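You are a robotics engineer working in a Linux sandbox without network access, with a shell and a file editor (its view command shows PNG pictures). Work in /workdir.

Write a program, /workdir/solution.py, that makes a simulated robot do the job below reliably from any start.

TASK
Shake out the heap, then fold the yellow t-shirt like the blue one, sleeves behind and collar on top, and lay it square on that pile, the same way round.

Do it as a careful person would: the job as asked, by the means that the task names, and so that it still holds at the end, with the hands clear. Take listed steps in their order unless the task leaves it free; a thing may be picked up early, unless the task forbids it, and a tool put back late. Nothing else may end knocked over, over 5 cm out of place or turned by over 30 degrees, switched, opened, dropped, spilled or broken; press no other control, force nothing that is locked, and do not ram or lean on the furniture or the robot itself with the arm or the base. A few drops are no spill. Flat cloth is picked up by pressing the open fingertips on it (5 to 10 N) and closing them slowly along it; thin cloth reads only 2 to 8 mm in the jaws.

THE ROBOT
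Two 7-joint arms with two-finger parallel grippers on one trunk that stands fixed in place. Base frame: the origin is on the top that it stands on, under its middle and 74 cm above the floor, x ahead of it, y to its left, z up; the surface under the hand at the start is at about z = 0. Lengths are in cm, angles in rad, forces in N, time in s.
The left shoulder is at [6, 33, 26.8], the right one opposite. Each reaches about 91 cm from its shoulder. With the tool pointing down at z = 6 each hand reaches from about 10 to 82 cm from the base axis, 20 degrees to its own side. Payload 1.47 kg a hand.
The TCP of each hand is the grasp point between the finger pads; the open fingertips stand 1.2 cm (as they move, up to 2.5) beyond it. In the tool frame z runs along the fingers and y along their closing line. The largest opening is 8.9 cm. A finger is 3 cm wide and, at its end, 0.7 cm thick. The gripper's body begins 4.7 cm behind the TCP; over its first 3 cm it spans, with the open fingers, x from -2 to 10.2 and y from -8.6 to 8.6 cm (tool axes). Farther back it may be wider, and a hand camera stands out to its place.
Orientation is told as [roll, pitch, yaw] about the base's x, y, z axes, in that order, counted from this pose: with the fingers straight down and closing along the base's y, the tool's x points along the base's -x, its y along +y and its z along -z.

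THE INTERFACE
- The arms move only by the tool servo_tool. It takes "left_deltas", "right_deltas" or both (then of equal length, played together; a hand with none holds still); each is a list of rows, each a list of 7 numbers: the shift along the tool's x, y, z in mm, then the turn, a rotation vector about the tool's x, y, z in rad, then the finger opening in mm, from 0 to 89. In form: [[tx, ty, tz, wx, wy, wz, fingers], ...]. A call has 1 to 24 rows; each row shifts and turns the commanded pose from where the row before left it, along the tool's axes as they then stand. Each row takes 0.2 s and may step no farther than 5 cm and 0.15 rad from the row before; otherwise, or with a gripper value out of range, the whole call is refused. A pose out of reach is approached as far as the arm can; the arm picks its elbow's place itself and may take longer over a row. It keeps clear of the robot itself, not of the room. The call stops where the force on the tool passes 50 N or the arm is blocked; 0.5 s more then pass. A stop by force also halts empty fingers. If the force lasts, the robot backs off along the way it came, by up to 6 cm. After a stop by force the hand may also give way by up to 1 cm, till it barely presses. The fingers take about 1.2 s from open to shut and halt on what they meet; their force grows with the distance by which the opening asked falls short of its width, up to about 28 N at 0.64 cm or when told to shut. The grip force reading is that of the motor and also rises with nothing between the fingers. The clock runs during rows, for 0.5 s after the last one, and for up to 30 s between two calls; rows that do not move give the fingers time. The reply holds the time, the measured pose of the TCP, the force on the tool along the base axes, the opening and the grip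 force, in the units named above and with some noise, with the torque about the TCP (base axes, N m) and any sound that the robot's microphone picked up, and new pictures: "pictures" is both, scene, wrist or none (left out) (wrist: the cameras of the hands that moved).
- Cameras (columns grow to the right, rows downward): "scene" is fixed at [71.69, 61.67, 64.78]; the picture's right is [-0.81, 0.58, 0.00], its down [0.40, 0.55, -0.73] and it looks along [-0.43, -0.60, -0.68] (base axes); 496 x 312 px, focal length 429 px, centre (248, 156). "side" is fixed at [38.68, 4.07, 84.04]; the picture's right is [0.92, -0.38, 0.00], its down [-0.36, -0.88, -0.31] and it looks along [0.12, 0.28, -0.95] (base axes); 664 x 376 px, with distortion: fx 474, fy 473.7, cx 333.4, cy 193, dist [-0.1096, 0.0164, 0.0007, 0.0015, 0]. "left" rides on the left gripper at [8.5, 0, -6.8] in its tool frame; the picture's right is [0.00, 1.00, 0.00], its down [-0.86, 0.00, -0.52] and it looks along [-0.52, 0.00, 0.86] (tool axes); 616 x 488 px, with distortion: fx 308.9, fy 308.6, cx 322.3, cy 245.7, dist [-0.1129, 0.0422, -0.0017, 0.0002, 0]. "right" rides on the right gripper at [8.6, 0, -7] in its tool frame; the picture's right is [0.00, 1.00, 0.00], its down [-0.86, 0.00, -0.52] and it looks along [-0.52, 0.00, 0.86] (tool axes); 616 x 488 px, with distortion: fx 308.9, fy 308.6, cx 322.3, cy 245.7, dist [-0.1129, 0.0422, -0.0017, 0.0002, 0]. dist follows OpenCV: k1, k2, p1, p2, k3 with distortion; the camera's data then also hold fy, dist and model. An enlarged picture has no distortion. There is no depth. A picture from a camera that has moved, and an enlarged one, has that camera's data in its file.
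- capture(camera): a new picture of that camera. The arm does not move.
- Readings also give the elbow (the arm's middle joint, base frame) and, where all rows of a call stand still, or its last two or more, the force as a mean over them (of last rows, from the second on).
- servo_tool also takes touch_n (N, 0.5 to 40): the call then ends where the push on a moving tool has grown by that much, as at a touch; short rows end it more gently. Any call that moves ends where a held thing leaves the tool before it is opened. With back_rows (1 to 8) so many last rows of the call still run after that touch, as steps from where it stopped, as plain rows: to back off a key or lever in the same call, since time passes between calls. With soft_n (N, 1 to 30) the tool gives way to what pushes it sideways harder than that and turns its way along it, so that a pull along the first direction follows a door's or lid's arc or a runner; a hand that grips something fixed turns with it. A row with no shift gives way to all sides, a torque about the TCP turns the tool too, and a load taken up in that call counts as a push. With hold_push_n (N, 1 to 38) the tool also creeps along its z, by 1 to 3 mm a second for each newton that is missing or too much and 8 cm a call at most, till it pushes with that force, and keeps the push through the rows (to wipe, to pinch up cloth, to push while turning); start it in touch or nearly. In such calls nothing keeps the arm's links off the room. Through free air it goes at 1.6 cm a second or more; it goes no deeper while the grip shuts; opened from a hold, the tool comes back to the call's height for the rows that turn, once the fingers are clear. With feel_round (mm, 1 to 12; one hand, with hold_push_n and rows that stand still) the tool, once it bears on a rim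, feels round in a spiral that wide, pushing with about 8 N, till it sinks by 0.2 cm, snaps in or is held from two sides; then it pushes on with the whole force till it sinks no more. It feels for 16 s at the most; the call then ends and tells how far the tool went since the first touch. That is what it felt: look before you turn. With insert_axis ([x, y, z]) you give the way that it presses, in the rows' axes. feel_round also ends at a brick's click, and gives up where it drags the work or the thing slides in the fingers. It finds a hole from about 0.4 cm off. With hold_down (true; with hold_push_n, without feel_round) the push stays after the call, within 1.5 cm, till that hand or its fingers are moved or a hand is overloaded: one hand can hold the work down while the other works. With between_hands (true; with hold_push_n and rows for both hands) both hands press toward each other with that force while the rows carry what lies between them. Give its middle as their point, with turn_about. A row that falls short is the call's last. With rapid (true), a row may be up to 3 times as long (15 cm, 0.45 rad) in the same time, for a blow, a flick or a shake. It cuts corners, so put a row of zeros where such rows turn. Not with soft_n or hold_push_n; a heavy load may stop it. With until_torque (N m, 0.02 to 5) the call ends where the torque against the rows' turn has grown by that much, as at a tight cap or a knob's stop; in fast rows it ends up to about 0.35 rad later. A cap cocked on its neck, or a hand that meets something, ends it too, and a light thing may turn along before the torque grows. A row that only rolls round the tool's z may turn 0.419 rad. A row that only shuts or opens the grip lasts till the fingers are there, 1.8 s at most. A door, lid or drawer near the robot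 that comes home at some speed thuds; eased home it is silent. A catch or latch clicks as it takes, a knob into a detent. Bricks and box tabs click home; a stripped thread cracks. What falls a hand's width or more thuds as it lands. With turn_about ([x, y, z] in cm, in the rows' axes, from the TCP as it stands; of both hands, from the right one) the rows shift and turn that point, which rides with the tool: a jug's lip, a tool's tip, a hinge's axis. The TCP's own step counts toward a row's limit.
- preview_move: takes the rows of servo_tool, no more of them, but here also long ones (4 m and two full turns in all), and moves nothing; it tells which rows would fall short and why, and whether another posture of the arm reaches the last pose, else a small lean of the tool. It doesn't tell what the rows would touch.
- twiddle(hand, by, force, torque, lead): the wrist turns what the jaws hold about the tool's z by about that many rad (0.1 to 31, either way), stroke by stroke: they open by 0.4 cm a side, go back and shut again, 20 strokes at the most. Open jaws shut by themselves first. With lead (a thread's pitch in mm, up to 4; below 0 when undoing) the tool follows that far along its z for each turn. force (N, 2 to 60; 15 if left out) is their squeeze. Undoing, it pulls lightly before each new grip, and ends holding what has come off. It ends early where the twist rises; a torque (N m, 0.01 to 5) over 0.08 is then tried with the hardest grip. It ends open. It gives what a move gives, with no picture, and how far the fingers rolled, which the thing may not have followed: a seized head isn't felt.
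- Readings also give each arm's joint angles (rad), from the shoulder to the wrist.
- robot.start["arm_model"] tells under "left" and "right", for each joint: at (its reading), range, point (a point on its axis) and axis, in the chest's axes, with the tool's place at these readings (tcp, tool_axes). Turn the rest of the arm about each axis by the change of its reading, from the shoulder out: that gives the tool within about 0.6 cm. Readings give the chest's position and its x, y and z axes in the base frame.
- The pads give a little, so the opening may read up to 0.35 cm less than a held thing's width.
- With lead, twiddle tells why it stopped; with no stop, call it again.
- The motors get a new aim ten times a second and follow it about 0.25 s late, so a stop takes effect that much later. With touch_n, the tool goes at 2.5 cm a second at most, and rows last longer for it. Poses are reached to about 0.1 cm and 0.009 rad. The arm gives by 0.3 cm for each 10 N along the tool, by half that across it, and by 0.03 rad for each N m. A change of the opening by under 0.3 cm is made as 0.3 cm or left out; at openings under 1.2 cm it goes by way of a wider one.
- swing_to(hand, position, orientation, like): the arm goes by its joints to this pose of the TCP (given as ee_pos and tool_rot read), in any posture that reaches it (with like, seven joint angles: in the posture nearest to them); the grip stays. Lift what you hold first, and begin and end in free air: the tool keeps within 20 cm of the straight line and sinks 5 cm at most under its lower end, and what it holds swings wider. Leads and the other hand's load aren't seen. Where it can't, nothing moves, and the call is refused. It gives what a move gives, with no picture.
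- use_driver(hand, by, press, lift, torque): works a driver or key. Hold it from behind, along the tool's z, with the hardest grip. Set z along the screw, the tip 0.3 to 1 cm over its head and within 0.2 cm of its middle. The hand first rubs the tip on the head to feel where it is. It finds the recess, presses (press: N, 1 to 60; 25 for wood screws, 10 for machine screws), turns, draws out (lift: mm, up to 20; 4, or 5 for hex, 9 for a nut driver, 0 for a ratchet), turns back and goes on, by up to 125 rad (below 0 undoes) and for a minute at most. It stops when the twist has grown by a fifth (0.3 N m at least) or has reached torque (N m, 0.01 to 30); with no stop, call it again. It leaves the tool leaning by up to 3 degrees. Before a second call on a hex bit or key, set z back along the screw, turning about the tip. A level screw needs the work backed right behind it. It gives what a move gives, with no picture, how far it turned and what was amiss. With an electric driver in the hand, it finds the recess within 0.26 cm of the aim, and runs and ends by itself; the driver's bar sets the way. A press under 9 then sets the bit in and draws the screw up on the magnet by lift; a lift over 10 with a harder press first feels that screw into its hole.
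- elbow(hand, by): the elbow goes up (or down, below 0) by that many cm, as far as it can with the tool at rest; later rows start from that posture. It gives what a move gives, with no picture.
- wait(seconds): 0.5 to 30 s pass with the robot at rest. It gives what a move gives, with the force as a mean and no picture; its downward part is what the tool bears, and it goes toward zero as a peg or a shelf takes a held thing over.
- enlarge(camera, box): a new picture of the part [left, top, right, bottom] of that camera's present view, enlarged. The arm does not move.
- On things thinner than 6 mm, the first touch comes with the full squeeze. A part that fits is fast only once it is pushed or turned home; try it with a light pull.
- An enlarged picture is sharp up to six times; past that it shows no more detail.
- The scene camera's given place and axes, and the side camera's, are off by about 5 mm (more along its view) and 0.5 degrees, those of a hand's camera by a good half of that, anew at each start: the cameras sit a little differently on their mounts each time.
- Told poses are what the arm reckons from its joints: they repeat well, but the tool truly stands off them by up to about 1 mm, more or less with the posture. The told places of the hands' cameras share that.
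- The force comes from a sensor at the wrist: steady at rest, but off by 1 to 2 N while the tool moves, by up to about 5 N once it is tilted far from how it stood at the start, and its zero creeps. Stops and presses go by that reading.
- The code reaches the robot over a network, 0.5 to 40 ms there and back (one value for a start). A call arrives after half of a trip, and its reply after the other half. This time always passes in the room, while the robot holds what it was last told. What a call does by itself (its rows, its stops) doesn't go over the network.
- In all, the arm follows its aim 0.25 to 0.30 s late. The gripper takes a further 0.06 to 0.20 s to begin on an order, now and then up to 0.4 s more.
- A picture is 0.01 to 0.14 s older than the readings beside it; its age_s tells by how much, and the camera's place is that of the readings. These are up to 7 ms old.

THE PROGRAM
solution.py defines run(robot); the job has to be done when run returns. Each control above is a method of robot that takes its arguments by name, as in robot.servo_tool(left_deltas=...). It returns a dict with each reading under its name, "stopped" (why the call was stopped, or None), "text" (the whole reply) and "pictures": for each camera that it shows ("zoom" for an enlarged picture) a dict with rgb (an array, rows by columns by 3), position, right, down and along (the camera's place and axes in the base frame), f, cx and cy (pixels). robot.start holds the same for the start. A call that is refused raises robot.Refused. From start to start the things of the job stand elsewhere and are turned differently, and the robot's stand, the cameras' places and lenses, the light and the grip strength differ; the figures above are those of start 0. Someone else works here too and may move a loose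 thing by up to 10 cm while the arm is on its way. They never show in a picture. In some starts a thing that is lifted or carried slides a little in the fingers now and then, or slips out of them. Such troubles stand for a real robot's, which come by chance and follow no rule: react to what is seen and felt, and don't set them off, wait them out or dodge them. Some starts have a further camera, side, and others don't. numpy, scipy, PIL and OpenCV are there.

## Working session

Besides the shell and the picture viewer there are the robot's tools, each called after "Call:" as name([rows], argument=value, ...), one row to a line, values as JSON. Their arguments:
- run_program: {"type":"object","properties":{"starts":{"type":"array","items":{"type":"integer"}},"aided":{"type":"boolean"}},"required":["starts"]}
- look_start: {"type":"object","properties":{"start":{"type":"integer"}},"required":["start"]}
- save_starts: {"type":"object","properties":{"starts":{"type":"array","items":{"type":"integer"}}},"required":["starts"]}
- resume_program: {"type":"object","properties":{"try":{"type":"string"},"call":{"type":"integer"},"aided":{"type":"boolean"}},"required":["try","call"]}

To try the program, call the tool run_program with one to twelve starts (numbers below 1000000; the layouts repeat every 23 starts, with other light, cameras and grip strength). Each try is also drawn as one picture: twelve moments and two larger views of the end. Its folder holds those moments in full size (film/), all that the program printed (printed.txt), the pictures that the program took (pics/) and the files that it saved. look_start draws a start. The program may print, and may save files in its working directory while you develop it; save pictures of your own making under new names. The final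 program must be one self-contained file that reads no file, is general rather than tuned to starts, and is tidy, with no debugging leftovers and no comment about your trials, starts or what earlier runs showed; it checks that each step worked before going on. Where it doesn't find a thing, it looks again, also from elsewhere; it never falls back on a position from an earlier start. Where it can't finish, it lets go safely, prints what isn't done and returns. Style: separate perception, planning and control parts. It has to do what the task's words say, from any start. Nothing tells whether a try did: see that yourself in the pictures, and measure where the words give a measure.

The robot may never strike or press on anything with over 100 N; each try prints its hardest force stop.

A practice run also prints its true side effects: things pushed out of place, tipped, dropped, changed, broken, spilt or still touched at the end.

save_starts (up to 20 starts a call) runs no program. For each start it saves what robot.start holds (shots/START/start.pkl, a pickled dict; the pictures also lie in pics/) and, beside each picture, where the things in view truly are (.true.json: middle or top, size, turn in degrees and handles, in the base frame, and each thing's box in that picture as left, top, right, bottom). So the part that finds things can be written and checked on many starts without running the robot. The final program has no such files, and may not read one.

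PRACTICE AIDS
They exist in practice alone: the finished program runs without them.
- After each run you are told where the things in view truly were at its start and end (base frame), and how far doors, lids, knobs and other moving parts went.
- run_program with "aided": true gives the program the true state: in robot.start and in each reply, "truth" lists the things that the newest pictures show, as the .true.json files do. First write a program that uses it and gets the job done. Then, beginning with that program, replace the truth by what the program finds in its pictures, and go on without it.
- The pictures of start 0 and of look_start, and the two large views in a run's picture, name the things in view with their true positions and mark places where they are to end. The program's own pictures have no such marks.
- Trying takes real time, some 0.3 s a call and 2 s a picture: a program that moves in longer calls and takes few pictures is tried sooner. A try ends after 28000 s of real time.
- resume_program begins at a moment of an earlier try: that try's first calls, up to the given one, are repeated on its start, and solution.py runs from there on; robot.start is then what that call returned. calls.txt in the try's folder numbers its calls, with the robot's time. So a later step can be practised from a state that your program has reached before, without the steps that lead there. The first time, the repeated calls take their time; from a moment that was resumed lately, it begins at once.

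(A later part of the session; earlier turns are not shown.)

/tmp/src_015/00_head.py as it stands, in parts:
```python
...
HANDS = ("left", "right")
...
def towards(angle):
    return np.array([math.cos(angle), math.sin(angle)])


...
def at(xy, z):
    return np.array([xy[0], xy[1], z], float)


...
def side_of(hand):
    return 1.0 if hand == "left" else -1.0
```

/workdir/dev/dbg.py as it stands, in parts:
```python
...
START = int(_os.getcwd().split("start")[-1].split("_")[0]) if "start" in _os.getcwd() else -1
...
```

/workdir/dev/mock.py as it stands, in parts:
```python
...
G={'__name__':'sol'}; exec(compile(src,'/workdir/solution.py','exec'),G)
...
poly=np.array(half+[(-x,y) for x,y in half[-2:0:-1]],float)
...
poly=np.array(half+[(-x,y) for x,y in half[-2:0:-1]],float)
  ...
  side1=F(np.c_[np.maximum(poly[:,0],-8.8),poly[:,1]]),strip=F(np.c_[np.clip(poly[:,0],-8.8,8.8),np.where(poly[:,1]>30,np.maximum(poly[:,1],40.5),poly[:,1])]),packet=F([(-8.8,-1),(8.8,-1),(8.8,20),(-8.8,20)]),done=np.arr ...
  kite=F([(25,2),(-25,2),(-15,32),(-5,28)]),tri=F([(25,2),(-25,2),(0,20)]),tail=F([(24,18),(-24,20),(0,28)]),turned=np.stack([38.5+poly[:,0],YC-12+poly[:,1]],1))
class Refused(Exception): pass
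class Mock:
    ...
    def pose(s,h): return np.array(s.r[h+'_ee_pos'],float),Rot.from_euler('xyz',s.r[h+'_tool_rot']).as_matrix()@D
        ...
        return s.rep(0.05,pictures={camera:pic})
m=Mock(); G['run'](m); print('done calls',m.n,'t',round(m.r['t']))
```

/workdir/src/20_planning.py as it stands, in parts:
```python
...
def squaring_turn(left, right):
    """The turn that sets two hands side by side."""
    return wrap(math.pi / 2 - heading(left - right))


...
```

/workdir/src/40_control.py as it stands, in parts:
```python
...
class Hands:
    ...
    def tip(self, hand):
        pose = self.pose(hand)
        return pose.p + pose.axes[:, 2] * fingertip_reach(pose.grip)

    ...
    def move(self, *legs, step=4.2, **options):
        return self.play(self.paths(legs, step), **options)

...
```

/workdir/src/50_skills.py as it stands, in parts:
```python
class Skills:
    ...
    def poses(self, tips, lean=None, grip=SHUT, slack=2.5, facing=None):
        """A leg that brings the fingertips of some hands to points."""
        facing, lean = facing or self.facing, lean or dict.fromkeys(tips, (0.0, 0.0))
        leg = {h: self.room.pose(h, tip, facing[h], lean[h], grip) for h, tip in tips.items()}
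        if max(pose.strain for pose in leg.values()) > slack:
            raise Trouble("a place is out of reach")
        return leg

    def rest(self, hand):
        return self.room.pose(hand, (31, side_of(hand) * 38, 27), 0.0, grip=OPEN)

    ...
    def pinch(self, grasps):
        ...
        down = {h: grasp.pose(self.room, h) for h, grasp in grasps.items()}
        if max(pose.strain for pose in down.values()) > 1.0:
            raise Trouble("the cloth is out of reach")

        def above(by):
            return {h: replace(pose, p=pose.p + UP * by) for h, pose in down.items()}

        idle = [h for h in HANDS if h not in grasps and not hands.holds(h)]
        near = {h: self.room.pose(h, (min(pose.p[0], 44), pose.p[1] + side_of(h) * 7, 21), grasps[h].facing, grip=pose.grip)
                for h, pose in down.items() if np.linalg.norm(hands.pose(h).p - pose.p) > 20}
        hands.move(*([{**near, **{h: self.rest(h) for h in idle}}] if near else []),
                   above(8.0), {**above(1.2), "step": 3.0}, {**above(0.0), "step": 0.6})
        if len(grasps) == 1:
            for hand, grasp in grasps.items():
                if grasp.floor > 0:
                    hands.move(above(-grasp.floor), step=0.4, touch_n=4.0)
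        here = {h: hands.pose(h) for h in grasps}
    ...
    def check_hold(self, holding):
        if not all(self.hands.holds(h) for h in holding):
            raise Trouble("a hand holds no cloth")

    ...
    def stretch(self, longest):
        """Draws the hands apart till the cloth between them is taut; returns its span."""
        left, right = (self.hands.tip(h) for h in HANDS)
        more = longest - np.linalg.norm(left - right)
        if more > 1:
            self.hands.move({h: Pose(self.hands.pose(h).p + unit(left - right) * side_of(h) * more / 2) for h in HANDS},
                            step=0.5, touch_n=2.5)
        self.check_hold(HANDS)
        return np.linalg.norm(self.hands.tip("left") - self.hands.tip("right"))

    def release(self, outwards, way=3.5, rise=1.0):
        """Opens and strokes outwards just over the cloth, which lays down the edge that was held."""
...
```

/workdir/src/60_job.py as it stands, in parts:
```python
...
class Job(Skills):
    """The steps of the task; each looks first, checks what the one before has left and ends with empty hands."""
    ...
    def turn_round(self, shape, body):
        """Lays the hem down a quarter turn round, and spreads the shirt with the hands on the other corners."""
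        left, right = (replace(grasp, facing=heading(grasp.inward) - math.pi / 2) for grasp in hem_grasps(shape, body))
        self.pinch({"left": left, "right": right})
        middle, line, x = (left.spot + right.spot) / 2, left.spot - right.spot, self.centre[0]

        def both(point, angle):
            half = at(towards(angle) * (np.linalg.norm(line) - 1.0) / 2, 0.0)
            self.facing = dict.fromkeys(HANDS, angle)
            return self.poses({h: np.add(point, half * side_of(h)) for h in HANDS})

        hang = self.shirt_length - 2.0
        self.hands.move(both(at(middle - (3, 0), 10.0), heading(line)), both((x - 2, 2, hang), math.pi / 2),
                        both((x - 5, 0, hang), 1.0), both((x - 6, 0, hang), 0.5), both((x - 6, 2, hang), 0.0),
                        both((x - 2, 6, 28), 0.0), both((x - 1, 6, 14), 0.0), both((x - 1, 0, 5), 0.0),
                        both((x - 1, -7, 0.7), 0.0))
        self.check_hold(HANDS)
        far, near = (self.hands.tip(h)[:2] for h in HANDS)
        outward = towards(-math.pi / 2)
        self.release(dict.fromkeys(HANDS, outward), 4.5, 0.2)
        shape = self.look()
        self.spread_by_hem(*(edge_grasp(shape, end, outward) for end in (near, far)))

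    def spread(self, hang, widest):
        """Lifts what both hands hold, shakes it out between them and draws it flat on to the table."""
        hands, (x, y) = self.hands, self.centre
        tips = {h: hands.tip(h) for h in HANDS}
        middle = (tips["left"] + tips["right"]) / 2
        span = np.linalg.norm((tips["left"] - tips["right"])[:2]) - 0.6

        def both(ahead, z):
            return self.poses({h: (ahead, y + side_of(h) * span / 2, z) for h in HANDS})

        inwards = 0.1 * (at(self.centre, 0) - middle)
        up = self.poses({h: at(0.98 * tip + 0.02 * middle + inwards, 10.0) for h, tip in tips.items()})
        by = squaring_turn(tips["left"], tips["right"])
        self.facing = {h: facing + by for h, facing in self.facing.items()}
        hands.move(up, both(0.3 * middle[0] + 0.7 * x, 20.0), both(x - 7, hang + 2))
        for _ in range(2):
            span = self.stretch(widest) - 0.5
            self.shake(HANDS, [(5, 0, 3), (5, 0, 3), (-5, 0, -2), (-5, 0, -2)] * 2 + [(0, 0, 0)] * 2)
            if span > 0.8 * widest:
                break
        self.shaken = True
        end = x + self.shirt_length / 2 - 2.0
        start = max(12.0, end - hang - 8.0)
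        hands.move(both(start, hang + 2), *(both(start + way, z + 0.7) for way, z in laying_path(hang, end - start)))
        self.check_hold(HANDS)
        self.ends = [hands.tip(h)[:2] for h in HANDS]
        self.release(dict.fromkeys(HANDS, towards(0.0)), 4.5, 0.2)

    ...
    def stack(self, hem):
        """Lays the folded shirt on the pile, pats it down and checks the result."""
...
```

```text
call 410 right high [36.1  8.4 62.1] [27.7 -9.6 80.3]
call 427 right high [36.1  8.4 62.1] [27.7 -9.6 80.3]
call 444 right high [36.1  8.4 62.1] [27.7 -9.6 80.3]
call 461 right high [36.1  8.4 62.1] [27.7 -9.6 80.3]
call 478 right high [36.1  8.4 62.1] [27.7 -9.6 80.3]
A step failed: the shirt does not lie flat.
call 498 right high [36.1  8.4 62.1] [27.7 -9.6 80.3]
call 515 right high [36.1  8.4 62.1] [27.7 -9.6 80.3]
call 532 right high [36.1  8.4 62.1] [27.7 -9.6 80.3]
call 549 right high [36.1  8.4 62.1] [27.7 -9.6 80.3]
call 566 right high [36.1  8.4 62.1] [27.7 -9.6 80.3]
call 583 right high [36.1  8.4 62.1] [27.7 -9.6 80.3]
call 600 right high [36.1  8.4 62.1] [27.7 -9.6 80.3]
call 617 right high [36.1  8.4 62.1] [27.7 -9.6 80.3]
call 634 right high [36.1  8.4 62.1] [27.7 -9.6 80.3]
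call 651 right high [36.1  8.4 62.1] [27.7 -9.6 80.3]
call 668 right high [36.1  8.4 62.1] [27.7 -9.6 80.3]
call 685 right high [36.1  8.4 62.1] [27.7 -9.6 80.3]
A step failed: the shirt does not lie flat.
Not done: the yellow shirt does not lie neatly folded on the pile.
done calls 694 t 1416
call 46 arms right [26.6  7.4 10.9] 0.4
call 47 arms right [26.6  7.4 11. ] 0.3
call 53 arms right [55.7 -1.4 10.9] -0.0
call 54 arms right [55.7 -1.4 11. ] 0.0
A step failed: the folded shirt is not right: its collar is not in the middle, its front is not on top.
call 78 left high [36.1 -8.4 62.1] [27.7  9.6 80.3]
call 101 right high [36.1  8.4 62.1] [27.7 -9.6 80.3]
call 118 right high [36.1  8.4 62.1] [27.7 -9.6 80.3]
call 135 right high [36.1  8.4 62.1] [27.7 -9.6 80.3]
call 152 right high [36.1  8.4 62.1] [27.7 -9.6 80.3]
call 169 right high [36.1  8.4 62.1] [27.7 -9.6 80.3]
call 186 right high [36.1  8.4 62.1] [27.7 -9.6 80.3]
call 203 right high [36.1  8.4 62.1] [27.7 -9.6 80.3]
call 220 right high [36.1  8.4 62.1] [27.7 -9.6 80.3]
call 237 right high [36.1  8.4 62.1] [27.7 -9.6 80.3]
call 254 right high [36.1  8.4 62.1] [27.7 -9.6 80.3]
call 271 right high [36.1  8.4 62.1] [27.7 -9.6 80.3]
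A step failed: the shirt does not lie flat.
call 291 right high [36.1  8.4 62.1] [27.7 -9.6 80.3]
call 308 right high [36.1  8.4 62.1] [27.7 -9.6 80.3]
call 325 right high [36.1  8.4 62.1] [27.7 -9.6 80.3]
call 342 right high [36.1  8.4 62.1] [27.7 -9.6 80.3]
call 359 right high [36.1  8.4 62.1] [27.7 -9.6 80.3]
call 376 right high [36.1  8.4 62.1] [27.7 -9.6 80.3]
call 393 right high [36.1  8.4 62.1] [27.7 -9.6 80.3]
call 410 right high [36.1  8.4 62.1] [27.7 -9.6 80.3]
call 427 right high [36.1  8.4 62.1] [27.7 -9.6 80.3]
call 444 right high [36.1  8.4 62.1] [27.7 -9.6 80.3]
call 461 right high [36.1  8.4 62.1] [27.7 -9.6 80.3]
call 478 right high [36.1  8.4 62.1] [27.7 -9.6 80.3]
A step failed: the shirt does not lie flat.
call 498 right high [36.1  8.4 62.1] [27.7 -9.6 80.3]
call 515 right high [36.1  8.4 62.1] [27.7 -9.6 80.3]
call 532 right high [36.1  8.4 62.1] [27.7 -9.6 80.3]
call 549 right high [36.1  8.4 62.1] [27.7 -9.6 80.3]
call 566 right high [36.1  8.4 62.1] [27.7 -9.6 80.3]
call 583 right high [36.1  8.4 62.1] [27.7 -9.6 80.3]
call 600 right high [36.1  8.4 62.1] [27.7 -9.6 80.3]
call 617 right high [36.1  8.4 62.1] [27.7 -9.6 80.3]
call 634 right high [36.1  8.4 62.1] [27.7 -9.6 80.3]
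call 651 right high [36.1  8.4 62.1] [27.7 -9.6 80.3]
call 668 right high [36.1  8.4 62.1] [27.7 -9.6 80.3]
call 685 right high [36.1  8.4 62.1] [27.7 -9.6 80.3]
A step failed: the shirt does not lie flat.
Not done: the yellow shirt does not lie neatly folded on the pile.
done calls 694 t 1416
== find_pile
pile [27.6, -48.5] [1.0, 0.0] 20.8 16.6 4.31 wall 71.4
== look 1 top None area 284.4 print 0.0 w 21.77 l 15.28 m 7.04 rise [-0.83, -0.55] hem [61.95, 31.22]
== spread_by_tips
== pinch left [49.66, 37.53] [0.34, -0.94] facing 0.34
== pinch right [58.0, 14.88] [-0.15, 0.99] facing 0.15
== spread 34.08 53.25
== look 2 top None area 1135.16 print 0.0 w 31.8 l 32.8 m 0.1 rise [1.0, 0.0] hem [24.2, 0.1]
== spread_by_hem
== pinch left [24.2, 13.7] [1.0, 0.0] facing -1.57
== pinch right [24.2, -13.5] [1.0, 0.0] facing 1.57
== spread 40.6 29.8
== look 3 top None area 1432.72 print 0.0 w 31.8 l 41.6 m 0.1 rise [-1.0, 0.0] hem [58.0, 0.1]
== draw_sleeves_out 0.0
== pinch left [26.7, 23.4] [-0.0, -1.0] facing -0.0
== pinch right [26.72, -23.0] [0.0, 1.0] facing -0.0
== fold_side 1 0.0
== look 4 top None area 1432.72 print 0.0 w 31.8 l 41.6 m 0.1 rise [-1.0, 0.0] hem [58.0, 0.1]
== pinch right [26.72, -23.0] [-0.0, 1.0] facing 0.0
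== pinch left [55.44, -15.8] [-0.0, 1.0] facing 0.0
== fold_side -1 0.0
== look 5 top None area 1071.92 print 0.0 w 24.6 l 41.6 m 2.17 rise [-1.0, 0.0] hem [58.0, 3.68]
== pinch left [26.7, 23.4] [-0.0, -1.0] facing -0.0
== pinch right [55.69, 16.0] [-0.0, -1.0] facing -0.0
== fold_in_half 0.0
== look 6 top None area 719.72 print 0.0 w 40.9 l 17.41 m 3.24 rise [-0.0, -1.0] hem [37.36, 8.8]
== pinch left [16.7, 6.7] [0.98, -0.2] facing 1.37
== pinch right [16.9, -6.5] [0.98, 0.2] facing -1.37
== stack
== find_pile
pile [27.6, -48.5] [1.0, 0.0] 20.8 16.6 4.31 wall 71.4
== lay_on_pile 0.0
== look 7 top None area 336.6 print 0.0 w 19.8 l 16.54 m 4.68 rise [-0.01, -1.0] hem [48.76, 8.17]
check table [48.7, 0.1] 0.0 19.8 16.6 size/out/square/collar/front/place [0.4, 0.13, 0.03, 1.56, 20.0] top None
== trouble in lay_on_pile the folded shirt is not right: its collar is not in the middle, its front is not on top
== trouble in stack the folded shirt is not right: its collar is not in the middle, its front is not on top
== let_go
== look 8 top None area 370.84 print 0.0 w 20.8 l 17.6 m 4.03 rise [-0.0, -1.0] hem [48.6, 8.8]
== spread_by_tail
== pinch left [38.27, 8.73] [0.71, -0.71] facing 0.79
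== trail left
== pinch right [58.59, -8.73] [-0.69, 0.73] facing 0.76
== spread 34.08 53.25
== look 9 top None area 356.88 print 32.8 w 20.8 l 16.8 m 3.98 rise [-0.0, -1.0] hem [27.6, -40.0]
== fetch
== spread_by_tail
== pinch right [37.79, -40.01] [-0.68, -0.73] facing -0.75
== trail right
== trouble in spread_by_tail the shirt's end was not found
== trouble in fetch the shirt's end was not found
== let_go
== set_down
== look 10 top None area 356.88 print 32.8 w 20.8 l 16.8 m 3.98 rise [-0.0, -1.0] hem [27.6, -40.0]
== fetch
== spread_by_tail
== pinch right [37.79, -40.01] [-0.68, -0.73] facing -0.75
== trail right
== trouble in spread_by_tail the shirt's end was not found
== trouble in fetch the shirt's end was not found
== let_go
== set_down
== look 11 top None area 356.88 print 32.8 w 20.8 l 16.8 m 3.98 rise [-0.0, -1.0] hem [27.6, -40.0]
== fetch
== spread_by_tail
== pinch right [37.79, -40.01] [-0.68, -0.73] facing -0.75
== trail right
== trouble in spread_by_tail the shirt's end was not found
== trouble in fetch the shirt's end was not found
== let_go
== set_down
== look 12 top None area 356.88 print 32.8 w 20.8 l 16.8 m 3.98 rise [-0.0, -1.0] hem [27.6, -40.0]
== fetch
== spread_by_tail
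== pinch right [37.79, -40.01] [-0.68, -0.73] facing -0.75
== trail right
== trouble in spread_by_tail the shirt's end was not found
== trouble in fetch the shirt's end was not found
== let_go
== set_down
== look 13 top None area 356.88 print 32.8 w 20.8 l 16.8 m 3.98 rise [-0.0, -1.0] hem [27.6, -40.0]
== fetch
== spread_by_tail
== pinch right [37.79, -40.01] [-0.68, -0.73] facing -0.75
== trail right
== trouble in spread_by_tail the shirt's end was not found
== trouble in fetch the shirt's end was not found
== let_go
== set_down
== look 14 top None area 356.88 print 32.8 w 20.8 l 16.8 m 3.98 rise [-0.0, -1.0] hem [27.6, -40.0]
== fetch
== spread_by_tail
== pinch right [37.79, -40.01] [-0.68, -0.73] facing -0.75
== trail right
== trouble in spread_by_tail the shirt's end was not found
== trouble in fetch the shirt's end was not found
== let_go
== set_down
== look 15 top None area 356.88 print 32.8 w 20.8 l 16.8 m 3.98 rise [-0.0, -1.0] hem [27.6, -40.0]
== fetch
== spread_by_tail
== pinch right [37.79, -40.01] [-0.68, -0.73] facing -0.75
== trail right
== trouble in spread_by_tail the shirt's end was not found
== trouble in fetch the shirt's end was not found
== let_go
== set_down
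== look 16 top None area 356.88 print 32.8 w 20.8 l 16.8 m 3.98 rise [-0.0, -1.0] hem [27.6, -40.0]
== fetch
== spread_by_tail
== pinch right [37.79, -40.01] [-0.68, -0.73] facing -0.75
== trail right
== trouble in spread_by_tail the shirt's end was not found
== trouble in fetch the shirt's end was not found
== let_go
== set_down
== look 17 top None area 356.88 print 32.8 w 20.8 l 16.8 m 3.98 rise [-0.0, -1.0] hem [27.6, -40.0]
== fetch
== spread_by_tail
== pinch right [37.79, -40.01] [-0.68, -0.73] facing -0.75
== trail right
== trouble in spread_by_tail the shirt's end was not found
== trouble in fetch the shirt's end was not found
== let_go
== set_down
== look 18 top None area 356.88 print 32.8 w 20.8 l 16.8 m 3.98 rise [-0.0, -1.0] hem [27.6, -40.0]
== fetch
== spread_by_tail
== pinch right [37.79, -40.01] [-0.68, -0.73] facing -0.75
== trail right
== trouble in spread_by_tail the shirt's end was not found
== trouble in fetch the shirt's end was not found
== let_go
== set_down
== look 19 top None area 356.88 print 32.8 w 20.8 l 16.8 m 3.98 rise [-0.0, -1.0] hem [27.6, -40.0]
== fetch
== spread_by_tail
== pinch right [37.79, -40.01] [-0.68, -0.73] facing -0.75
== trail right
== trouble in spread_by_tail the shirt's end was not found
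== trouble in fetch the shirt's end was not found
== let_go
== set_down
== let_go
== look 20 top None area 356.88 print 32.8 w 20.8 l 16.8 m 3.98 rise [-0.0, -1.0] hem [27.6, -40.0]
== fetch
== spread_by_tail
== pinch right [37.79, -40.01] [-0.68, -0.73] facing -0.75
== trail right
== trouble in spread_by_tail the shirt's end was not found
== trouble in fetch the shirt's end was not found
== let_go
== set_down
== look 21 top None area 356.88 print 32.8 w 20.8 l 16.8 m 3.98 rise [-0.0, -1.0] hem [27.6, -40.0]
== fetch
== spread_by_tail
== pinch right [37.79, -40.01] [-0.68, -0.73] facing -0.75
== trail right
== trouble in spread_by_tail the shirt's end was not found
== trouble in fetch the shirt's end was not found
== let_go
== set_down
== look 22 top None area 356.88 print 32.8 w 20.8 l 16.8 m 3.98 rise [-0.0, -1.0] hem [27.6, -40.0]
== fetch
== spread_by_tail
== pinch right [37.79, -40.01] [-0.68, -0.73] facing -0.75
== trail right
== trouble in spread_by_tail the shirt's end was not found
== trouble in fetch the shirt's end was not found
== let_go
== set_down
== look 23 top None area 356.88 print 32.8 w 20.8 l 16.8 m 3.98 rise [-0.0, -1.0] hem [27.6, -40.0]
== fetch
== spread_by_tail
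== pinch right [37.79, -40.01] [-0.68, -0.73] facing -0.75
== trail right
== trouble in spread_by_tail the shirt's end was not found
== trouble in fetch the shirt's end was not found
== let_go
== set_down
== look 24 top None area 356.88 print 32.8 w 20.8 l 16.8 m 3.98 rise [-0.0, -1.0] hem [27.6, -40.0]
== fetch
== spread_by_tail
== pinch right [37.79, -40.01] [-0.68, -0.73] facing -0.75
== trail right
== trouble in spread_by_tail the shirt's end was not found
== trouble in fetch the shirt's end was not found
== let_go
== set_down
== look 25 top None area 356.88 print 32.8 w 20.8 l 16.8 m 3.98 rise [-0.0, -1.0] hem [27.6, -40.0]
== fetch
== spread_by_tail
== pinch right [37.79, -40.01] [-0.68, -0.73] facing -0.75
== trail right
== trouble in spread_by_tail the shirt's end was not found
== trouble in fetch the shirt's end was not found
== let_go
== set_down
== look 26 top None area 356.88 print 32.8 w 20.8 l 16.8 m 3.98 rise [-0.0, -1.0] hem [27.6, -40.0]
== fetch
== spread_by_tail
== pinch right [37.79, -40.01] [-0.68, -0.73] facing -0.75
== trail right
== trouble in spread_by_tail the shirt's end was not found
== trouble in fetch the shirt's end was not found
== let_go
== set_down
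== look 27 top None area 356.88 print 32.8 w 20.8 l 16.8 m 3.98 rise [-0.0, -1.0] hem [27.6, -40.0]
== fetch
== spread_by_tail
== pinch right [37.79, -40.01] [-0.68, -0.73] facing -0.75
== trail right
== trouble in spread_by_tail the shirt's end was not found
== trouble in fetch the shirt's end was not found
== let_go
== set_down
== look 28 top None area 356.88 print 32.8 w 20.8 l 16.8 m 3.98 rise [-0.0, -1.0] hem [27.6, -40.0]
== fetch
== spread_by_tail
== pinch right [37.79, -40.01] [-0.68, -0.73] facing -0.75
== trail right
== trouble in spread_by_tail the shirt's end was not found
== trouble in fetch the shirt's end was not found
== let_go
== set_down
== look 29 top None area 356.88 print 32.8 w 20.8 l 16.8 m 3.98 rise [-0.0, -1.0] hem [27.6, -40.0]
== fetch
== spread_by_tail
== pinch right [37.79, -40.01] [-0.68, -0.73] facing -0.75
== trail right
== trouble in spread_by_tail the shirt's end was not found
== trouble in fetch the shirt's end was not found
== let_go
== set_down
== look 30 top None area 356.88 print 32.8 w 20.8 l 16.8 m 3.98 rise [-0.0, -1.0] hem [27.6, -40.0]
== fetch
== spread_by_tail
== pinch right [37.79, -40.01] [-0.68, -0.73] facing -0.75
== trail right
== trouble in spread_by_tail the shirt's end was not found
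== trouble in fetch the shirt's end was not found
== let_go
== set_down
== look 31 top None area 356.88 print 32.8 w 20.8 l 16.8 m 3.98 rise [-0.0, -1.0] hem [27.6, -40.0]
== fetch
== spread_by_tail
== pinch right [37.79, -40.01] [-0.68, -0.73] facing -0.75
== trail right
== trouble in spread_by_tail the shirt's end was not found
== trouble in fetch the shirt's end was not found
== let_go
== set_down
== let_go
== look 32 top None area 356.88 print 32.8 w 20.8 l 16.8 m 3.98 rise [-0.0, -1.0] hem [27.6, -40.0]
== fetch
== spread_by_tail
== pinch right [37.79, -40.01] [-0.68, -0.73] facing -0.75
== trail right
== trouble in spread_by_tail the shirt's end was not found
== trouble in fetch the shirt's end was not found
== let_go
== set_down
== look 33 top None area 356.88 print 32.8 w 20.8 l 16.8 m 3.98 rise [-0.0, -1.0] hem [27.6, -40.0]
== fetch
== spread_by_tail
== pinch right [37.79, -40.01] [-0.68, -0.73] facing -0.75
== trail right
== trouble in spread_by_tail the shirt's end was not found
== trouble in fetch the shirt's end was not found
== let_go
== set_down
== look 34 top None area 356.88 print 32.8 w 20.8 l 16.8 m 3.98 rise [-0.0, -1.0] hem [27.6, -40.0]
== fetch
== spread_by_tail
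== pinch right [37.79, -40.01] [-0.68, -0.73] facing -0.75
== trail right
== trouble in spread_by_tail the shirt's end was not found
== trouble in fetch the shirt's end was not found
== let_go
== set_down
== look 35 top None area 356.88 print 32.8 w 20.8 l 16.8 m 3.98 rise [-0.0, -1.0] hem [27.6, -40.0]
== fetch
== spread_by_tail
== pinch right [37.79, -40.01] [-0.68, -0.73] facing -0.75
== trail right
== trouble in spread_by_tail the shirt's end was not found
== trouble in fetch the shirt's end was not found
== let_go
== set_down
== look 36 top None area 356.88 print 32.8 w 20.8 l 16.8 m 3.98 rise [-0.0, -1.0] hem [27.6, -40.0]
== fetch
== spread_by_tail
== pinch right [37.79, -40.01] [-0.68, -0.73] facing -0.75
== trail right
== trouble in spread_by_tail the shirt's end was not found
== trouble in fetch the shirt's end was not found
== let_go
== set_down
== look 37 top None area 356.88 print 32.8 w 20.8 l 16.8 m 3.98 rise [-0.0, -1.0] hem [27.6, -40.0]
== fetch
== spread_by_tail
== pinch right [37.79, -40.01] [-0.68, -0.73] facing -0.75
== trail right
== trouble in spread_by_tail the shirt's end was not found
== trouble in fetch the shirt's end was not found
== let_go
== set_down
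== look 38 top None area 356.88 print 32.8 w 20.8 l 16.8 m 3.98 rise [-0.0, -1.0] hem [27.6, -40.0]
== fetch
== spread_by_tail
== pinch right [37.79, -40.01] [-0.68, -0.73] facing -0.75
== trail right
== trouble in spread_by_tail the shirt's end was not found
== trouble in fetch the shirt's end was not found
== let_go
== set_down
== look 39 top None area 356.88 print 32.8 w 20.8 l 16.8 m 3.98 rise [-0.0, -1.0] hem [27.6, -40.0]
== fetch
== spread_by_tail
== pinch right [37.79, -40.01] [-0.68, -0.73] facing -0.75
== trail right
== trouble in spread_by_tail the shirt's end was not found
== trouble in fetch the shirt's end was not found
== let_go
== set_down
== look 40 top None area 356.88 print 32.8 w 20.8 l 16.8 m 3.98 rise [-0.0, -1.0] hem [27.6, -40.0]
== fetch
== spread_by_tail
== pinch right [37.79, -40.01] [-0.68, -0.73] facing -0.75
== trail right
== trouble in spread_by_tail the shirt's end was not found
== trouble in fetch the shirt's end was not found
== let_go
== set_down
== look 41 top None area 356.88 print 32.8 w 20.8 l 16.8 m 3.98 rise [-0.0, -1.0] hem [27.6, -40.0]
== fetch
== spread_by_tail
== pinch right [37.79, -40.01] [-0.68, -0.73] facing -0.75
== trail right
== trouble in spread_by_tail the shirt's end was not found
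== trouble in fetch the shirt's end was not found
== let_go
== set_down
== look 42 top None area 356.88 print 32.8 w 20.8 l 16.8 m 3.98 rise [-0.0, -1.0] hem [27.6, -40.0]
== fetch
== spread_by_tail
== pinch right [37.79, -40.01] [-0.68, -0.73] facing -0.75
== trail right
== trouble in spread_by_tail the shirt's end was not found
== trouble in fetch the shirt's end was not found
== let_go
== set_down
== look 43 top None area 356.88 print 32.8 w 20.8 l 16.8 m 3.98 rise [-0.0, -1.0] hem [27.6, -40.0]
== fetch
== spread_by_tail
== pinch right [37.79, -40.01] [-0.68, -0.73] facing -0.75
== trail right
== trouble in spread_by_tail the shirt's end was not found
== trouble in fetch the shirt's end was not found
== let_go
== set_down
== let_go
```

```bash
cd /workdir && python3 - <<'EOF'
s=open('dev/mock.py').read()
s=s.replace("m=Mock(); G['run'](m)","G['reject']=lambda *a:None; G['ATTEMPTS']=1; G['SPREADS']=6\nm=Mock(); G['run'](m)")
s=s.replace("turned=np.stack([38.5+poly[:,0],YC-12+poly[:,1]],1)","turned=np.stack([36+poly[:,0],-9+poly[:,1]*0.55],1)")
open('dev/mock.py','w').write(s)
EOF
for p in 0,-9 -2,-11 5,-7 -3,5; do echo "pile $p"; PILE=$p python3 dev/mock.py 5 | cut -c1-150 | head -12; done; echo turn; SEQ=heap,T,up,turned,flat,flat,side1,strip,packet,done python3 dev/mock.py 5 | cut -c1-150 | head -20;  grep -v "^#" /tmp/mock_start5/log.txt | sed -n '/turn_round/,/draw_sl/p' | cut -c1-130 | head -14
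```

```text
pile 0,-9
call 46 arms right [26.6  7.4 10.9] 0.4
call 47 arms right [26.6  7.4 11. ] 0.3
call 53 arms right [55.7 -1.4 10.9] -0.0
call 54 arms right [55.7 -1.4 11. ] 0.0
call 71 arms right [57.1 -6.4 10.9] -0.1
call 72 arms right [57.1 -6.4  2.9] -0.1
call 73 arms right [52.6 -6.4  7. ] 0.1
call 74 arms right [ 31.1 -48.6  26.1] -1.2
call 75 arms right [ 20.1 -54.2  24.7] -2.6
call 76 arms right [ 33.3 -54.2   8.4] -2.6
call 77 arms right [ 33.8 -54.2   9.2] -2.6
call 78 arms right [ 37.6 -51.9  16. ] -0.9
pile -2,-11
call 46 arms right [26.6  7.2 10.9] 0.4
call 47 arms right [26.6  7.2 11. ] 0.4
call 53 arms right [55.7 -1.2 10.9] 0.0
call 54 arms right [55.7 -1.2 11. ] 0.0
call 71 arms right [57.1 -6.4 10.9] -0.1
call 72 arms right [57.1 -6.4  2.9] -0.1
call 73 arms right [52.6 -6.4  7.1] 0.1
call 74 arms right [ 29.2 -50.6  26.3] -1.2
call 75 arms right [ 18.4 -56.1  23.5] -2.0
call 76 arms right [ 31.3 -56.1   8.4] -2.6
call 77 arms right [ 31.8 -56.1   9.2] -2.6
call 78 arms right [ 35.7 -53.7  16.1] -0.3
pile 5,-7
call 46 arms right [26.6  7.2 10.9] 0.4
call 47 arms right [26.6  7.2 11. ] 0.4
call 53 arms right [55.7 -1.2 10.9] 0.0
call 54 arms right [55.7 -1.2 11. ] 0.0
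call 71 arms right [57.1 -6.4 10.9] -0.1
call 72 arms right [57.1 -6.4  2.9] -0.1
call 73 arms right [52.6 -6.4  7. ] 0.1
call 74 arms right [ 34.5 -52.1  26.2] -1.3
call 75 arms right [ 25.1 -52.1  24.7] -2.0
call 76 arms right [ 38.3 -52.1   8.4] -2.6
call 77 arms right [ 38.8 -52.1   9.3] -2.6
call 78 arms right [ 42.8 -52.1  15.7] -2.0
pile -3,5
call 44 arms right [26.7  8.4 10.3] 0.4
call 46 arms right [26.6 15.4  5. ] 0.8
call 47 arms right [27.5 11.9 12. ] -0.2
call 57 arms right [17.3  1.4 10.9] -0.6
call 58 arms right [17.3  1.4  2.9] -0.6
call 59 arms right [20.1  1.8  4.7] 0.7
call 72 arms right [57.1  1.6 10.9] -0.1
call 73 arms right [57.1  1.6  2.9] -0.1
call 74 arms right [52.6  1.6  7.1] 0.1
call 75 arms right [ 26.5 -40.2  26.4] -2.6
call 76 arms right [ 17.4 -40.2  23.6] -2.6
call 77 arms right [ 30.4 -40.2   8.5] -2.6
turn
call 45 arms right [46.8 -7.2 14.1] -1.0
call 65 arms right [26.6  7.4 10.9] 0.4
call 66 arms right [26.6  7.4 11. ] 0.3
call 72 arms right [55.7 -1.4 10.9] -0.0
call 73 arms right [55.7 -1.4 11. ] 0.0
call 90 arms right [57.1 -6.4 10.9] -0.1
call 91 arms right [57.1 -6.4  2.9] -0.1
call 92 arms right [52.6 -6.4  7. ] 0.1
call 93 arms right [ 31.1 -48.6  26.1] -1.2
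call 94 arms right [ 20.1 -54.2  24.7] -2.6
call 95 arms right [ 33.3 -54.2   8.4] -2.6
call 96 arms right [ 33.8 -54.2   9.2] -2.6
call 97 arms right [ 37.6 -51.9  16. ] -0.9
The yellow shirt lies folded on the pile.
done calls 109 t 246
== turn_round
== pinch left [58.0, 13.7] [-1.0, 0.0] facing 1.57
== pinch right [58.0, -13.5] [-1.0, 0.0] facing 1.57
== look 4 top None area 793.08 print 0.0 w 32.04 l 22.69 m 6.19 rise [-0.03, 1.0] hem [36.32, -8.81]
== spread_by_hem
== pinch left [22.8, -8.8] [-0.0, 1.0] facing 0.0
== pinch right [49.0, -9.0] [-0.0, 1.0] facing 3.14
== spread 40.6 28.8
== look 5 top None area 1432.72 print 0.0 w 31.8 l 41.6 m 0.1 rise [-1.0, 0.0] hem [58.0, 0.1]
== draw_sleeves_out 0.0
```

```bash
cd /workdir && python3 - <<'EOF'
s=open('src/50_skills.py').read()
s=s.replace("(min(pose.p[0], 44), pose.p[1]","(min(pose.p[0], 48), pose.p[1]")
open('src/50_skills.py','w').write(s)
EOF
cat > dev/e10.py <<'EOF'
LAST_ATTEMPT_S, LAST_SPREAD_S = 300.0, 560.0
if START % 12 in (3, 7, 11):
    _flatten = Job.flatten
    def _turned(s):
        flat = _flatten(s)
        if not hasattr(s, "turned"):
            s.turned = True
            s.turn_round(*flat)
            flat = _flatten(s)
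        return flat
    Job.flatten = _turned
EOF
sh mk.sh dev/dbg2.py; SEQ=heap,T,up,turned,flat,flat,side1,strip,packet,done python3 dev/mock.py 5 | grep -v "call [6-9]" | cut -c1-150 | head; for h in 66,17 50,38 60,30; do HEAP=$h python3 dev/mock.py 5 | grep -v arms | head -5 | cut -c1-150; done; sh mk.sh dev/dbg2.py dev/e10.py
```

```text
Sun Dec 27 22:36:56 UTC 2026
call 45 arms right [46.8 -7.2 14.1] -1.0
The yellow shirt lies folded on the pile.
done calls 109 t 246
The yellow shirt lies folded on the pile.
done calls 94 t 179
The yellow shirt lies folded on the pile.
done calls 91 t 194
The yellow shirt lies folded on the pile.
done calls 90 t 193
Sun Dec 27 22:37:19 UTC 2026
```

```bash
cd /workdir && python3 - <<'EOF'
s=open('src/60_job.py').read()
old=s[s.index("        tips = {h: hands.tip(h) for h in HANDS}\n        middle = (tips"):s.index("        for _ in range(2):\n            span = self.stretch")]
new='''        left, right = (hands.tip(h)[:2] for h in HANDS)
        middle, span = (left + right) / 2, np.linalg.norm(left - right) - 0.6
        by = squaring_turn(left, right)
        self.facing = {h: facing + by for h, facing in self.facing.items()}

        def both(ahead, z):
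            return self.abreast((ahead, y, z), span)

        first, last = at(middle + 0.1 * (self.centre - middle), 10.0), at((0.3 * middle[0] + 0.7 * x, y), 20.0)
        shares = np.linspace(0, 1, 2 + int(abs(by) / 0.4))
        hands.move(*(self.abreast(first + (last - first) * k, span, (k - 1) * by) for k in shares), both(x - 7, hang + 2))
'''
s=s.replace(old,new)
old=s[s.index("        middle, line, x = (left.spot"):s.index("        self.check_hold(HANDS)\n        far, near")]
new='''        self.facing = dict.fromkeys(HANDS, math.pi / 2)
        x, hang, quarter = self.centre[0], self.shirt_length - 2.0, -math.pi / 2
        way = [(at((left.spot + right.spot) / 2 - (3, 0), 10.0), -squaring_turn(left.spot, right.spot)),
               ((x - 2, 2, hang), 0.0), ((x - 5, 0, hang), quarter / 3), ((x - 6, 0, hang), 2 * quarter / 3)]
        way += [(point, quarter) for point in ((x - 6, 2, hang), (x - 2, 6, 28), (x - 1, 6, 14), (x - 1, 0, 5), (x - 1, -7, 0.7))]
        self.hands.move(*(self.abreast(point, np.linalg.norm(left.spot - right.spot) - 1.0, by) for point, by in way))
'''
s=s.replace(old,new)
s=s.replace('''        outward = towards(-math.pi / 2)
        self.release(dict.fromkeys(HANDS, outward), 4.5, 0.2)''','''        self.facing, outward = dict.fromkeys(HANDS, 0.0), towards(quarter)
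        self.release(dict.fromkeys(HANDS, outward), 4.5, 0.2)''')
open('src/60_job.py','w').write(s)
s=open('src/50_skills.py').read()
s=s.replace('''    def rest(self, hand):''','''    def abreast(self, middle, span, by=0.0):
        """A leg that brings the hands side by side round a point, the pair turned about it by an angle."""
        half = at(towards(math.pi / 2 + by) * span / 2, 0.0)
        return self.poses({h: np.add(middle, half * side_of(h)) for h in HANDS},
                          facing={h: facing + by for h, facing in self.facing.items()})

    def rest(self, hand):''')
open('src/50_skills.py','w').write(s)
EOF
sh mk.sh dev/dbg2.py; SEQ=heap,T,up,turned,flat,flat,side1,strip,packet,done python3 dev/mock.py 5 | grep -v "call [6-9]" | cut -c1-150 | head; for h in 66,17 50,38 60,30; do HEAP=$h python3 dev/mock.py 5 | grep -v "call [4-9]. arms" | head -5 | cut -c1-150; done; SEQ=heap,kite,T,flat,flat,side1,strip,packet,done python3 dev/mock.py 5 | grep -v "call [5-9]. arms" | cut -c1-150 | head; sh mk.sh dev/dbg2.py dev/e10.py
```

```text
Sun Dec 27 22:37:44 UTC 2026
The yellow shirt lies folded on the pile.
done calls 109 t 245
The yellow shirt lies folded on the pile.
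done calls 94 t 179
The yellow shirt lies folded on the pile.
done calls 91 t 194
The yellow shirt lies folded on the pile.
done calls 90 t 193
The yellow shirt lies folded on the pile.
done calls 101 t 222
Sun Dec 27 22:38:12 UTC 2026
```

Call:
run_program(starts=[24,25,26,27,28,29,30,31,32,33,34,35], aided=true)

```text
start 24: the program ran to its end; ended at 756 s after 277 calls; force stops 1, the hardest at 50 N; side effects: none; picture: runs/016_start24/film.png
truly, at the start (base frame, cm): yellow t-shirt middle [50.2, 25.8, 3.2], its own corners (two of the hem, then the upper outer ends) [[42.6, 23.3, 0.1], [49.4, 25.9, 0.1], [57.5, 17.5, 0.1], [42.9, 31.8, 0.1]], the middle of its top edge [58.8, 25.7, 0.5], 21% lying open
truly, at the end (base frame, cm): yellow t-shirt middle [30.5, -51.5, 5.5], its own corners (two of the hem, then the upper outer ends) [[39.1, -45.5, 4.9], [41.8, -53.1, 3.8], [28.9, -46.7, 6.4], [32.1, -52.9, 4.6]], the middle of its top edge [40.7, -47.1, 3.8], 25% lying open; folded blue t-shirt middle [27.6, -50.2, 3.1], turned -82.0 degrees; folded green t-shirt middle [28.0, -49.5, 1.0], turned -82.0 degrees; checked napkin middle [54.8, -50.4, 2.2], its own corners [[63.6, -44.7, 0.1], [57.5, -55.5, 0.1], [56.9, -58.0, 0.1], [43.6, -38.8, 0.1]], 26% lying open
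A step failed: the folded shirt is not right: something sticks out, its collar is not in the middle, its front is not on top, it does not lie square on the pile.
A step failed: the folded shirt is not right: it does not lie square on the pile.
Not done: the yellow shirt does not lie neatly folded on the pile.

start 25: the program ran to its end; ended at 538 s after 201 calls; force stops 0; side effects: none; picture: runs/016_start25/film.png
truly, at the start (base frame, cm): yellow t-shirt middle [58.9, 17.8, 3.2], its own corners (two of the hem, then the upper outer ends) [[51.5, 14.8, 0.1], [58.1, 17.9, 0.1], [66.7, 10.0, 0.1], [51.2, 23.3, 0.1]], the middle of its top edge [67.6, 18.3, 0.5], 21% lying open
truly, at the end (base frame, cm): yellow t-shirt middle [47.4, -2.3, 0.5], its own corners (two of the hem, then the upper outer ends) [[58.9, 22.9, 1.7], [32.9, 15.7, 0.2], [31.0, -18.7, 0.4], [43.2, -7.2, 1.4]], the middle of its top edge [57.3, -20.9, 0.4], 73% lying open; checked napkin middle [54.8, -50.4, 2.2], its own corners [[63.6, -44.7, 0.1], [57.5, -55.5, 0.1], [56.9, -58.0, 0.1], [44.1, -38.5, 0.1]], 26% lying open; folded blue t-shirt middle [28.2, -49.1, 3.1], turned -90.0 degrees
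A step failed: the shirt does not lie flat.
Not done: the yellow shirt does not lie neatly folded on the pile.

start 26: the program ran to its end; ended at 245 s after 100 calls; force stops 0; side effects: none; picture: runs/016_start26/film.png
truly, at the start (base frame, cm): yellow t-shirt middle [59.3, 19.9, 3.2], its own corners (two of the hem, then the upper outer ends) [[51.7, 22.3, 0.1], [58.8, 20.5, 0.1], [60.5, 9.0, 0.1], [56.8, 29.1, 0.1]], the middle of its top edge [66.4, 14.9, 0.5], 21% lying open
truly, at the end (base frame, cm): yellow t-shirt middle [26.3, -46.1, 5.5], its own corners (two of the hem, then the upper outer ends) [[33.0, -43.2, 4.9], [26.9, -39.2, 0.2], [27.7, -44.8, 5.5], [28.7, -46.6, 4.6]], the middle of its top edge [38.1, -47.9, 4.3], 27% lying open; folded blue t-shirt middle [28.4, -48.9, 3.1], turned -89.0 degrees; folded green t-shirt middle [28.7, -48.8, 1.0], turned -90.0 degrees; checked napkin middle [54.8, -50.4, 2.2], its own corners [[63.6, -44.7, 0.1], [57.5, -55.5, 0.1], [56.9, -58.0, 0.1], [44.1, -38.5, 0.1]], 26% lying open
The yellow shirt lies folded on the pile.

start 27: the program ran to its end; ended at 595 s after 232 calls; force stops 0; side effects: none; picture: runs/016_start27/film.png
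truly, at the start (base frame, cm): yellow t-shirt middle [65.7, 32.2, 3.2], its own corners (two of the hem, then the upper outer ends) [[57.8, 32.7, 0.1], [65.1, 32.6, 0.1], [69.4, 21.8, 0.1], [61.2, 40.5, 0.1]], the middle of its top edge [73.7, 28.9, 0.5], 21% lying open
truly, at the end (base frame, cm): yellow t-shirt middle [31.1, -45.8, 5.5], its own corners (two of the hem, then the upper outer ends) [[39.9, -43.5, 5.4], [39.4, -46.9, 5.1], [32.1, -40.6, 5.5], [28.6, -42.7, 5.0]], the middle of its top edge [42.8, -44.6, 4.3], 26% lying open; folded blue t-shirt middle [32.6, -45.1, 3.1], turned -86.0 degrees; folded green t-shirt middle [33.1, -44.8, 1.0], turned -87.0 degrees; checked napkin middle [59.8, -45.4, 2.2], its own corners [[68.7, -39.6, 0.1], [62.5, -50.5, 0.1], [61.9, -53.0, 0.1], [49.1, -33.5, 0.1]], 26% lying open
A step failed: an arm cannot follow its path.
The yellow shirt lies folded on the pile.

start 28: the program ran to its end; ended at 245 s after 104 calls; force stops 1, the hardest at 50 N; side effects: none; picture: runs/016_start28/film.png
truly, at the start (base frame, cm): yellow t-shirt middle [64.4, 26.9, 3.2], its own corners (two of the hem, then the upper outer ends) [[56.7, 28.8, 0.1], [63.8, 27.4, 0.1], [66.2, 16.0, 0.1], [61.4, 35.9, 0.1]], the middle of its top edge [71.7, 22.2, 0.5], 21% lying open
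truly, at the end (base frame, cm): yellow t-shirt middle [29.8, -43.8, 5.4], its own corners (two of the hem, then the upper outer ends) [[40.2, -44.0, 5.0], [40.1, -46.3, 4.9], [30.0, -39.0, 5.8], [29.0, -41.7, 5.1]], the middle of its top edge [40.7, -45.0, 4.7], 25% lying open; folded blue t-shirt middle [31.6, -44.6, 3.1], turned -92.0 degrees; folded green t-shirt middle [31.9, -44.8, 1.0], turned -93.0 degrees; checked napkin middle [59.8, -45.4, 2.2], its own corners [[68.6, -39.7, 0.1], [62.5, -50.5, 0.1], [61.9, -53.0, 0.1], [49.1, -33.5, 0.1]], 26% lying open
The yellow shirt lies folded on the pile.

start 29: the program ran to its end; ended at 486 s after 199 calls; force stops 1, the hardest at 50 N; side effects: none; picture: runs/016_start29/film.png
truly, at the start (base frame, cm): yellow t-shirt middle [61.7, 38.1, 3.2], its own corners (two of the hem, then the upper outer ends) [[53.9, 37.4, 0.1], [61.1, 38.4, 0.1], [67.1, 28.4, 0.1], [56.0, 45.6, 0.1]], the middle of its top edge [70.2, 36.2, 0.5], 20% lying open
truly, at the end (base frame, cm): yellow t-shirt middle [47.3, 1.0, 1.6], its own corners (two of the hem, then the upper outer ends) [[57.2, -0.9, 1.2], [54.3, -2.5, 1.7], [49.4, 6.6, 2.1], [47.9, 4.2, 0.9]], the middle of its top edge [55.7, -2.9, 1.3], 24% lying open; checked napkin middle [54.8, -40.4, 2.2], its own corners [[63.6, -34.7, 0.1], [57.5, -45.5, 0.1], [56.9, -48.0, 0.1], [44.1, -28.5, 0.1]], 26% lying open
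A step failed: stopped in row 4 (right hand): the force on the tool passed its limit at 50 N (the readings are from after the stop) (hand on the other arm); the commanded pose is now the measured one.
Not done: the yellow shirt does not lie neatly folded on the pile.

start 30: the program ran to its end; ended at 249 s after 100 calls; force stops 0; side effects: none; picture: runs/016_start30/film.png
truly, at the start (base frame, cm): yellow t-shirt middle [58.0, 17.6, 3.2], its own corners (two of the hem, then the upper outer ends) [[50.2, 19.4, 0.1], [57.4, 18.1, 0.1], [59.9, 6.7, 0.1], [54.9, 26.5, 0.1]], the middle of its top edge [65.3, 13.0, 0.5], 21% lying open
truly, at the end (base frame, cm): yellow t-shirt middle [27.4, -51.0, 5.3], its own corners (two of the hem, then the upper outer ends) [[37.9, -47.2, 5.0], [35.5, -53.8, 5.6], [27.1, -47.3, 6.7], [27.7, -54.9, 5.6]], the middle of its top edge [37.8, -48.0, 5.0], 26% lying open; folded blue t-shirt middle [28.7, -50.0, 3.1], turned -90.0 degrees; folded green t-shirt middle [29.0, -49.9, 1.0], turned -90.0 degrees; checked napkin middle [54.8, -50.4, 2.2], its own corners [[63.6, -44.7, 0.1], [57.5, -55.5, 0.1], [56.9, -58.0, 0.1], [44.1, -38.5, 0.1]], 26% lying open
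The yellow shirt lies folded on the pile.

start 31: the program ran to its end; ended at 320 s after 135 calls; force stops 0; side effects: none; picture: runs/016_start31/film.png
truly, at the start (base frame, cm): yellow t-shirt middle [58.5, 34.7, 3.2], its own corners (two of the hem, then the upper outer ends) [[50.7, 33.1, 0.1], [57.8, 35.0, 0.1], [64.8, 25.7, 0.1], [51.9, 41.5, 0.1]], the middle of its top edge [67.1, 33.8, 0.5], 21% lying open
truly, at the end (base frame, cm): yellow t-shirt middle [45.2, 2.5, 1.6], its own corners (two of the hem, then the upper outer ends) [[56.9, 5.6, 1.3], [55.2, 1.0, 0.9], [45.0, 5.6, 2.8], [40.5, -1.0, 2.0]], the middle of its top edge [55.4, 3.5, 0.9], 25% lying open; folded blue t-shirt middle [28.4, -39.4, 3.1], turned -91.0 degrees; folded green t-shirt middle [28.7, -39.5, 1.0], turned -92.0 degrees; checked napkin middle [54.8, -40.4, 2.2], its own corners [[63.6, -34.7, 0.1], [57.5, -45.5, 0.1], [56.9, -48.0, 0.1], [44.1, -28.5, 0.1]], 26% lying open
A step failed: an arm cannot follow its path.
A step failed: the folded shirt is not right: its front is not on top.
Not done: the yellow shirt does not lie neatly folded on the pile.

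start 32: the program ran to its end; ended at 240 s after 102 calls; force stops 0; side effects: none; picture: runs/016_start32/film.png
truly, at the start (base frame, cm): yellow t-shirt middle [54.8, 16.7, 3.2], its own corners (two of the hem, then the upper outer ends) [[47.0, 15.0, 0.1], [54.0, 16.9, 0.1], [61.1, 7.6, 0.1], [48.2, 23.5, 0.1]], the middle of its top edge [63.4, 15.7, 0.5], 20% lying open
truly, at the end (base frame, cm): yellow t-shirt middle [25.4, -47.7, 5.3], its own corners (two of the hem, then the upper outer ends) [[35.2, -47.4, 4.6], [34.7, -52.6, 4.9], [25.9, -43.5, 5.5], [24.1, -46.7, 4.7]], the middle of its top edge [36.5, -49.4, 4.4], 27% lying open; folded blue t-shirt middle [26.6, -48.6, 3.1], turned -99.0 degrees; folded green t-shirt middle [26.8, -49.3, 1.0], turned -100.0 degrees; checked napkin middle [54.8, -50.4, 2.2], its own corners [[63.7, -44.6, 0.1], [57.5, -55.5, 0.1], [56.9, -58.0, 0.1], [44.1, -38.5, 0.1]], 26% lying open
The yellow shirt lies folded on the pile.

start 33: the program ran to its end; ended at 236 s after 101 calls; force stops 0; side effects: none; picture: runs/016_start33/film.png
truly, at the start (base frame, cm): yellow t-shirt middle [59.6, 22.4, 3.2], its own corners (two of the hem, then the upper outer ends) [[51.7, 22.2, 0.1], [59.0, 22.8, 0.1], [64.3, 12.4, 0.1], [54.4, 30.3, 0.1]], the middle of its top edge [67.9, 19.9, 0.5], 20% lying open
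truly, at the end (base frame, cm): yellow t-shirt middle [26.5, -47.2, 5.6], its own corners (two of the hem, then the upper outer ends) [[36.2, -46.4, 4.3], [22.2, -43.2, 4.3], [28.4, -44.0, 7.0], [27.1, -47.5, 4.5]], the middle of its top edge [38.3, -50.2, 4.3], 25% lying open; folded blue t-shirt middle [27.4, -48.8, 3.1], turned -89.0 degrees; folded green t-shirt middle [27.9, -48.7, 1.0], turned -89.0 degrees; checked napkin middle [54.8, -50.4, 2.2], its own corners [[63.6, -44.7, 0.1], [57.5, -55.5, 0.1], [56.9, -58.0, 0.1], [44.1, -38.5, 0.1]], 26% lying open
The yellow shirt lies folded on the pile.

start 34: the program ran to its end; ended at 235 s after 104 calls; force stops 0; side effects: none; picture: runs/016_start34/film.png
truly, at the start (base frame, cm): yellow t-shirt middle [49.8, 25.9, 3.2], its own corners (two of the hem, then the upper outer ends) [[42.0, 27.3, 0.1], [49.3, 26.4, 0.1], [52.3, 15.1, 0.1], [46.3, 34.7, 0.1]], the middle of its top edge [57.4, 21.7, 0.5], 20% lying open
truly, at the end (base frame, cm): yellow t-shirt middle [24.3, -48.3, 5.4], its own corners (two of the hem, then the upper outer ends) [[33.9, -49.5, 4.9], [32.0, -55.2, 5.5], [25.9, -42.7, 6.0], [24.4, -47.8, 4.9]], the middle of its top edge [34.8, -50.0, 4.6], 25% lying open; folded blue t-shirt middle [25.9, -48.8, 3.1], turned -98.0 degrees; folded green t-shirt middle [26.1, -49.5, 1.0], turned -99.0 degrees; checked napkin middle [54.8, -50.4, 2.2], its own corners [[63.6, -44.7, 0.1], [57.5, -55.5, 0.1], [56.9, -58.0, 0.1], [44.1, -38.5, 0.1]], 26% lying open
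The yellow shirt lies folded on the pile.

start 35: the program ran to its end; ended at 352 s after 134 calls; force stops 0; side effects: none; picture: runs/016_start35/film.png
truly, at the start (base frame, cm): yellow t-shirt middle [63.8, 24.7, 3.2], its own corners (two of the hem, then the upper outer ends) [[55.9, 23.9, 0.1], [63.1, 25.0, 0.1], [69.1, 15.1, 0.1], [57.9, 32.2, 0.1]], the middle of its top edge [72.2, 22.8, 0.5], 21% lying open
truly, at the end (base frame, cm): yellow t-shirt middle [36.1, -48.1, 5.1], its own corners (two of the hem, then the upper outer ends) [[45.9, -45.3, 0.9], [47.0, -48.6, 2.2], [35.6, -42.1, 5.6], [34.2, -47.8, 4.9]], the middle of its top edge [46.0, -47.1, 4.0], 23% lying open; folded blue t-shirt middle [32.1, -45.0, 3.1], turned -88.0 degrees; folded green t-shirt middle [32.6, -44.8, 1.0], turned -88.0 degrees; checked napkin middle [59.8, -45.4, 2.2], its own corners [[68.6, -39.7, 0.1], [62.5, -50.5, 0.1], [61.9, -53.0, 0.1], [49.1, -33.5, 0.1]], 26% lying open
A step failed: the folded shirt is not right: it does not lie square on the pile.
Not done: the yellow shirt does not lie neatly folded on the pile.
```

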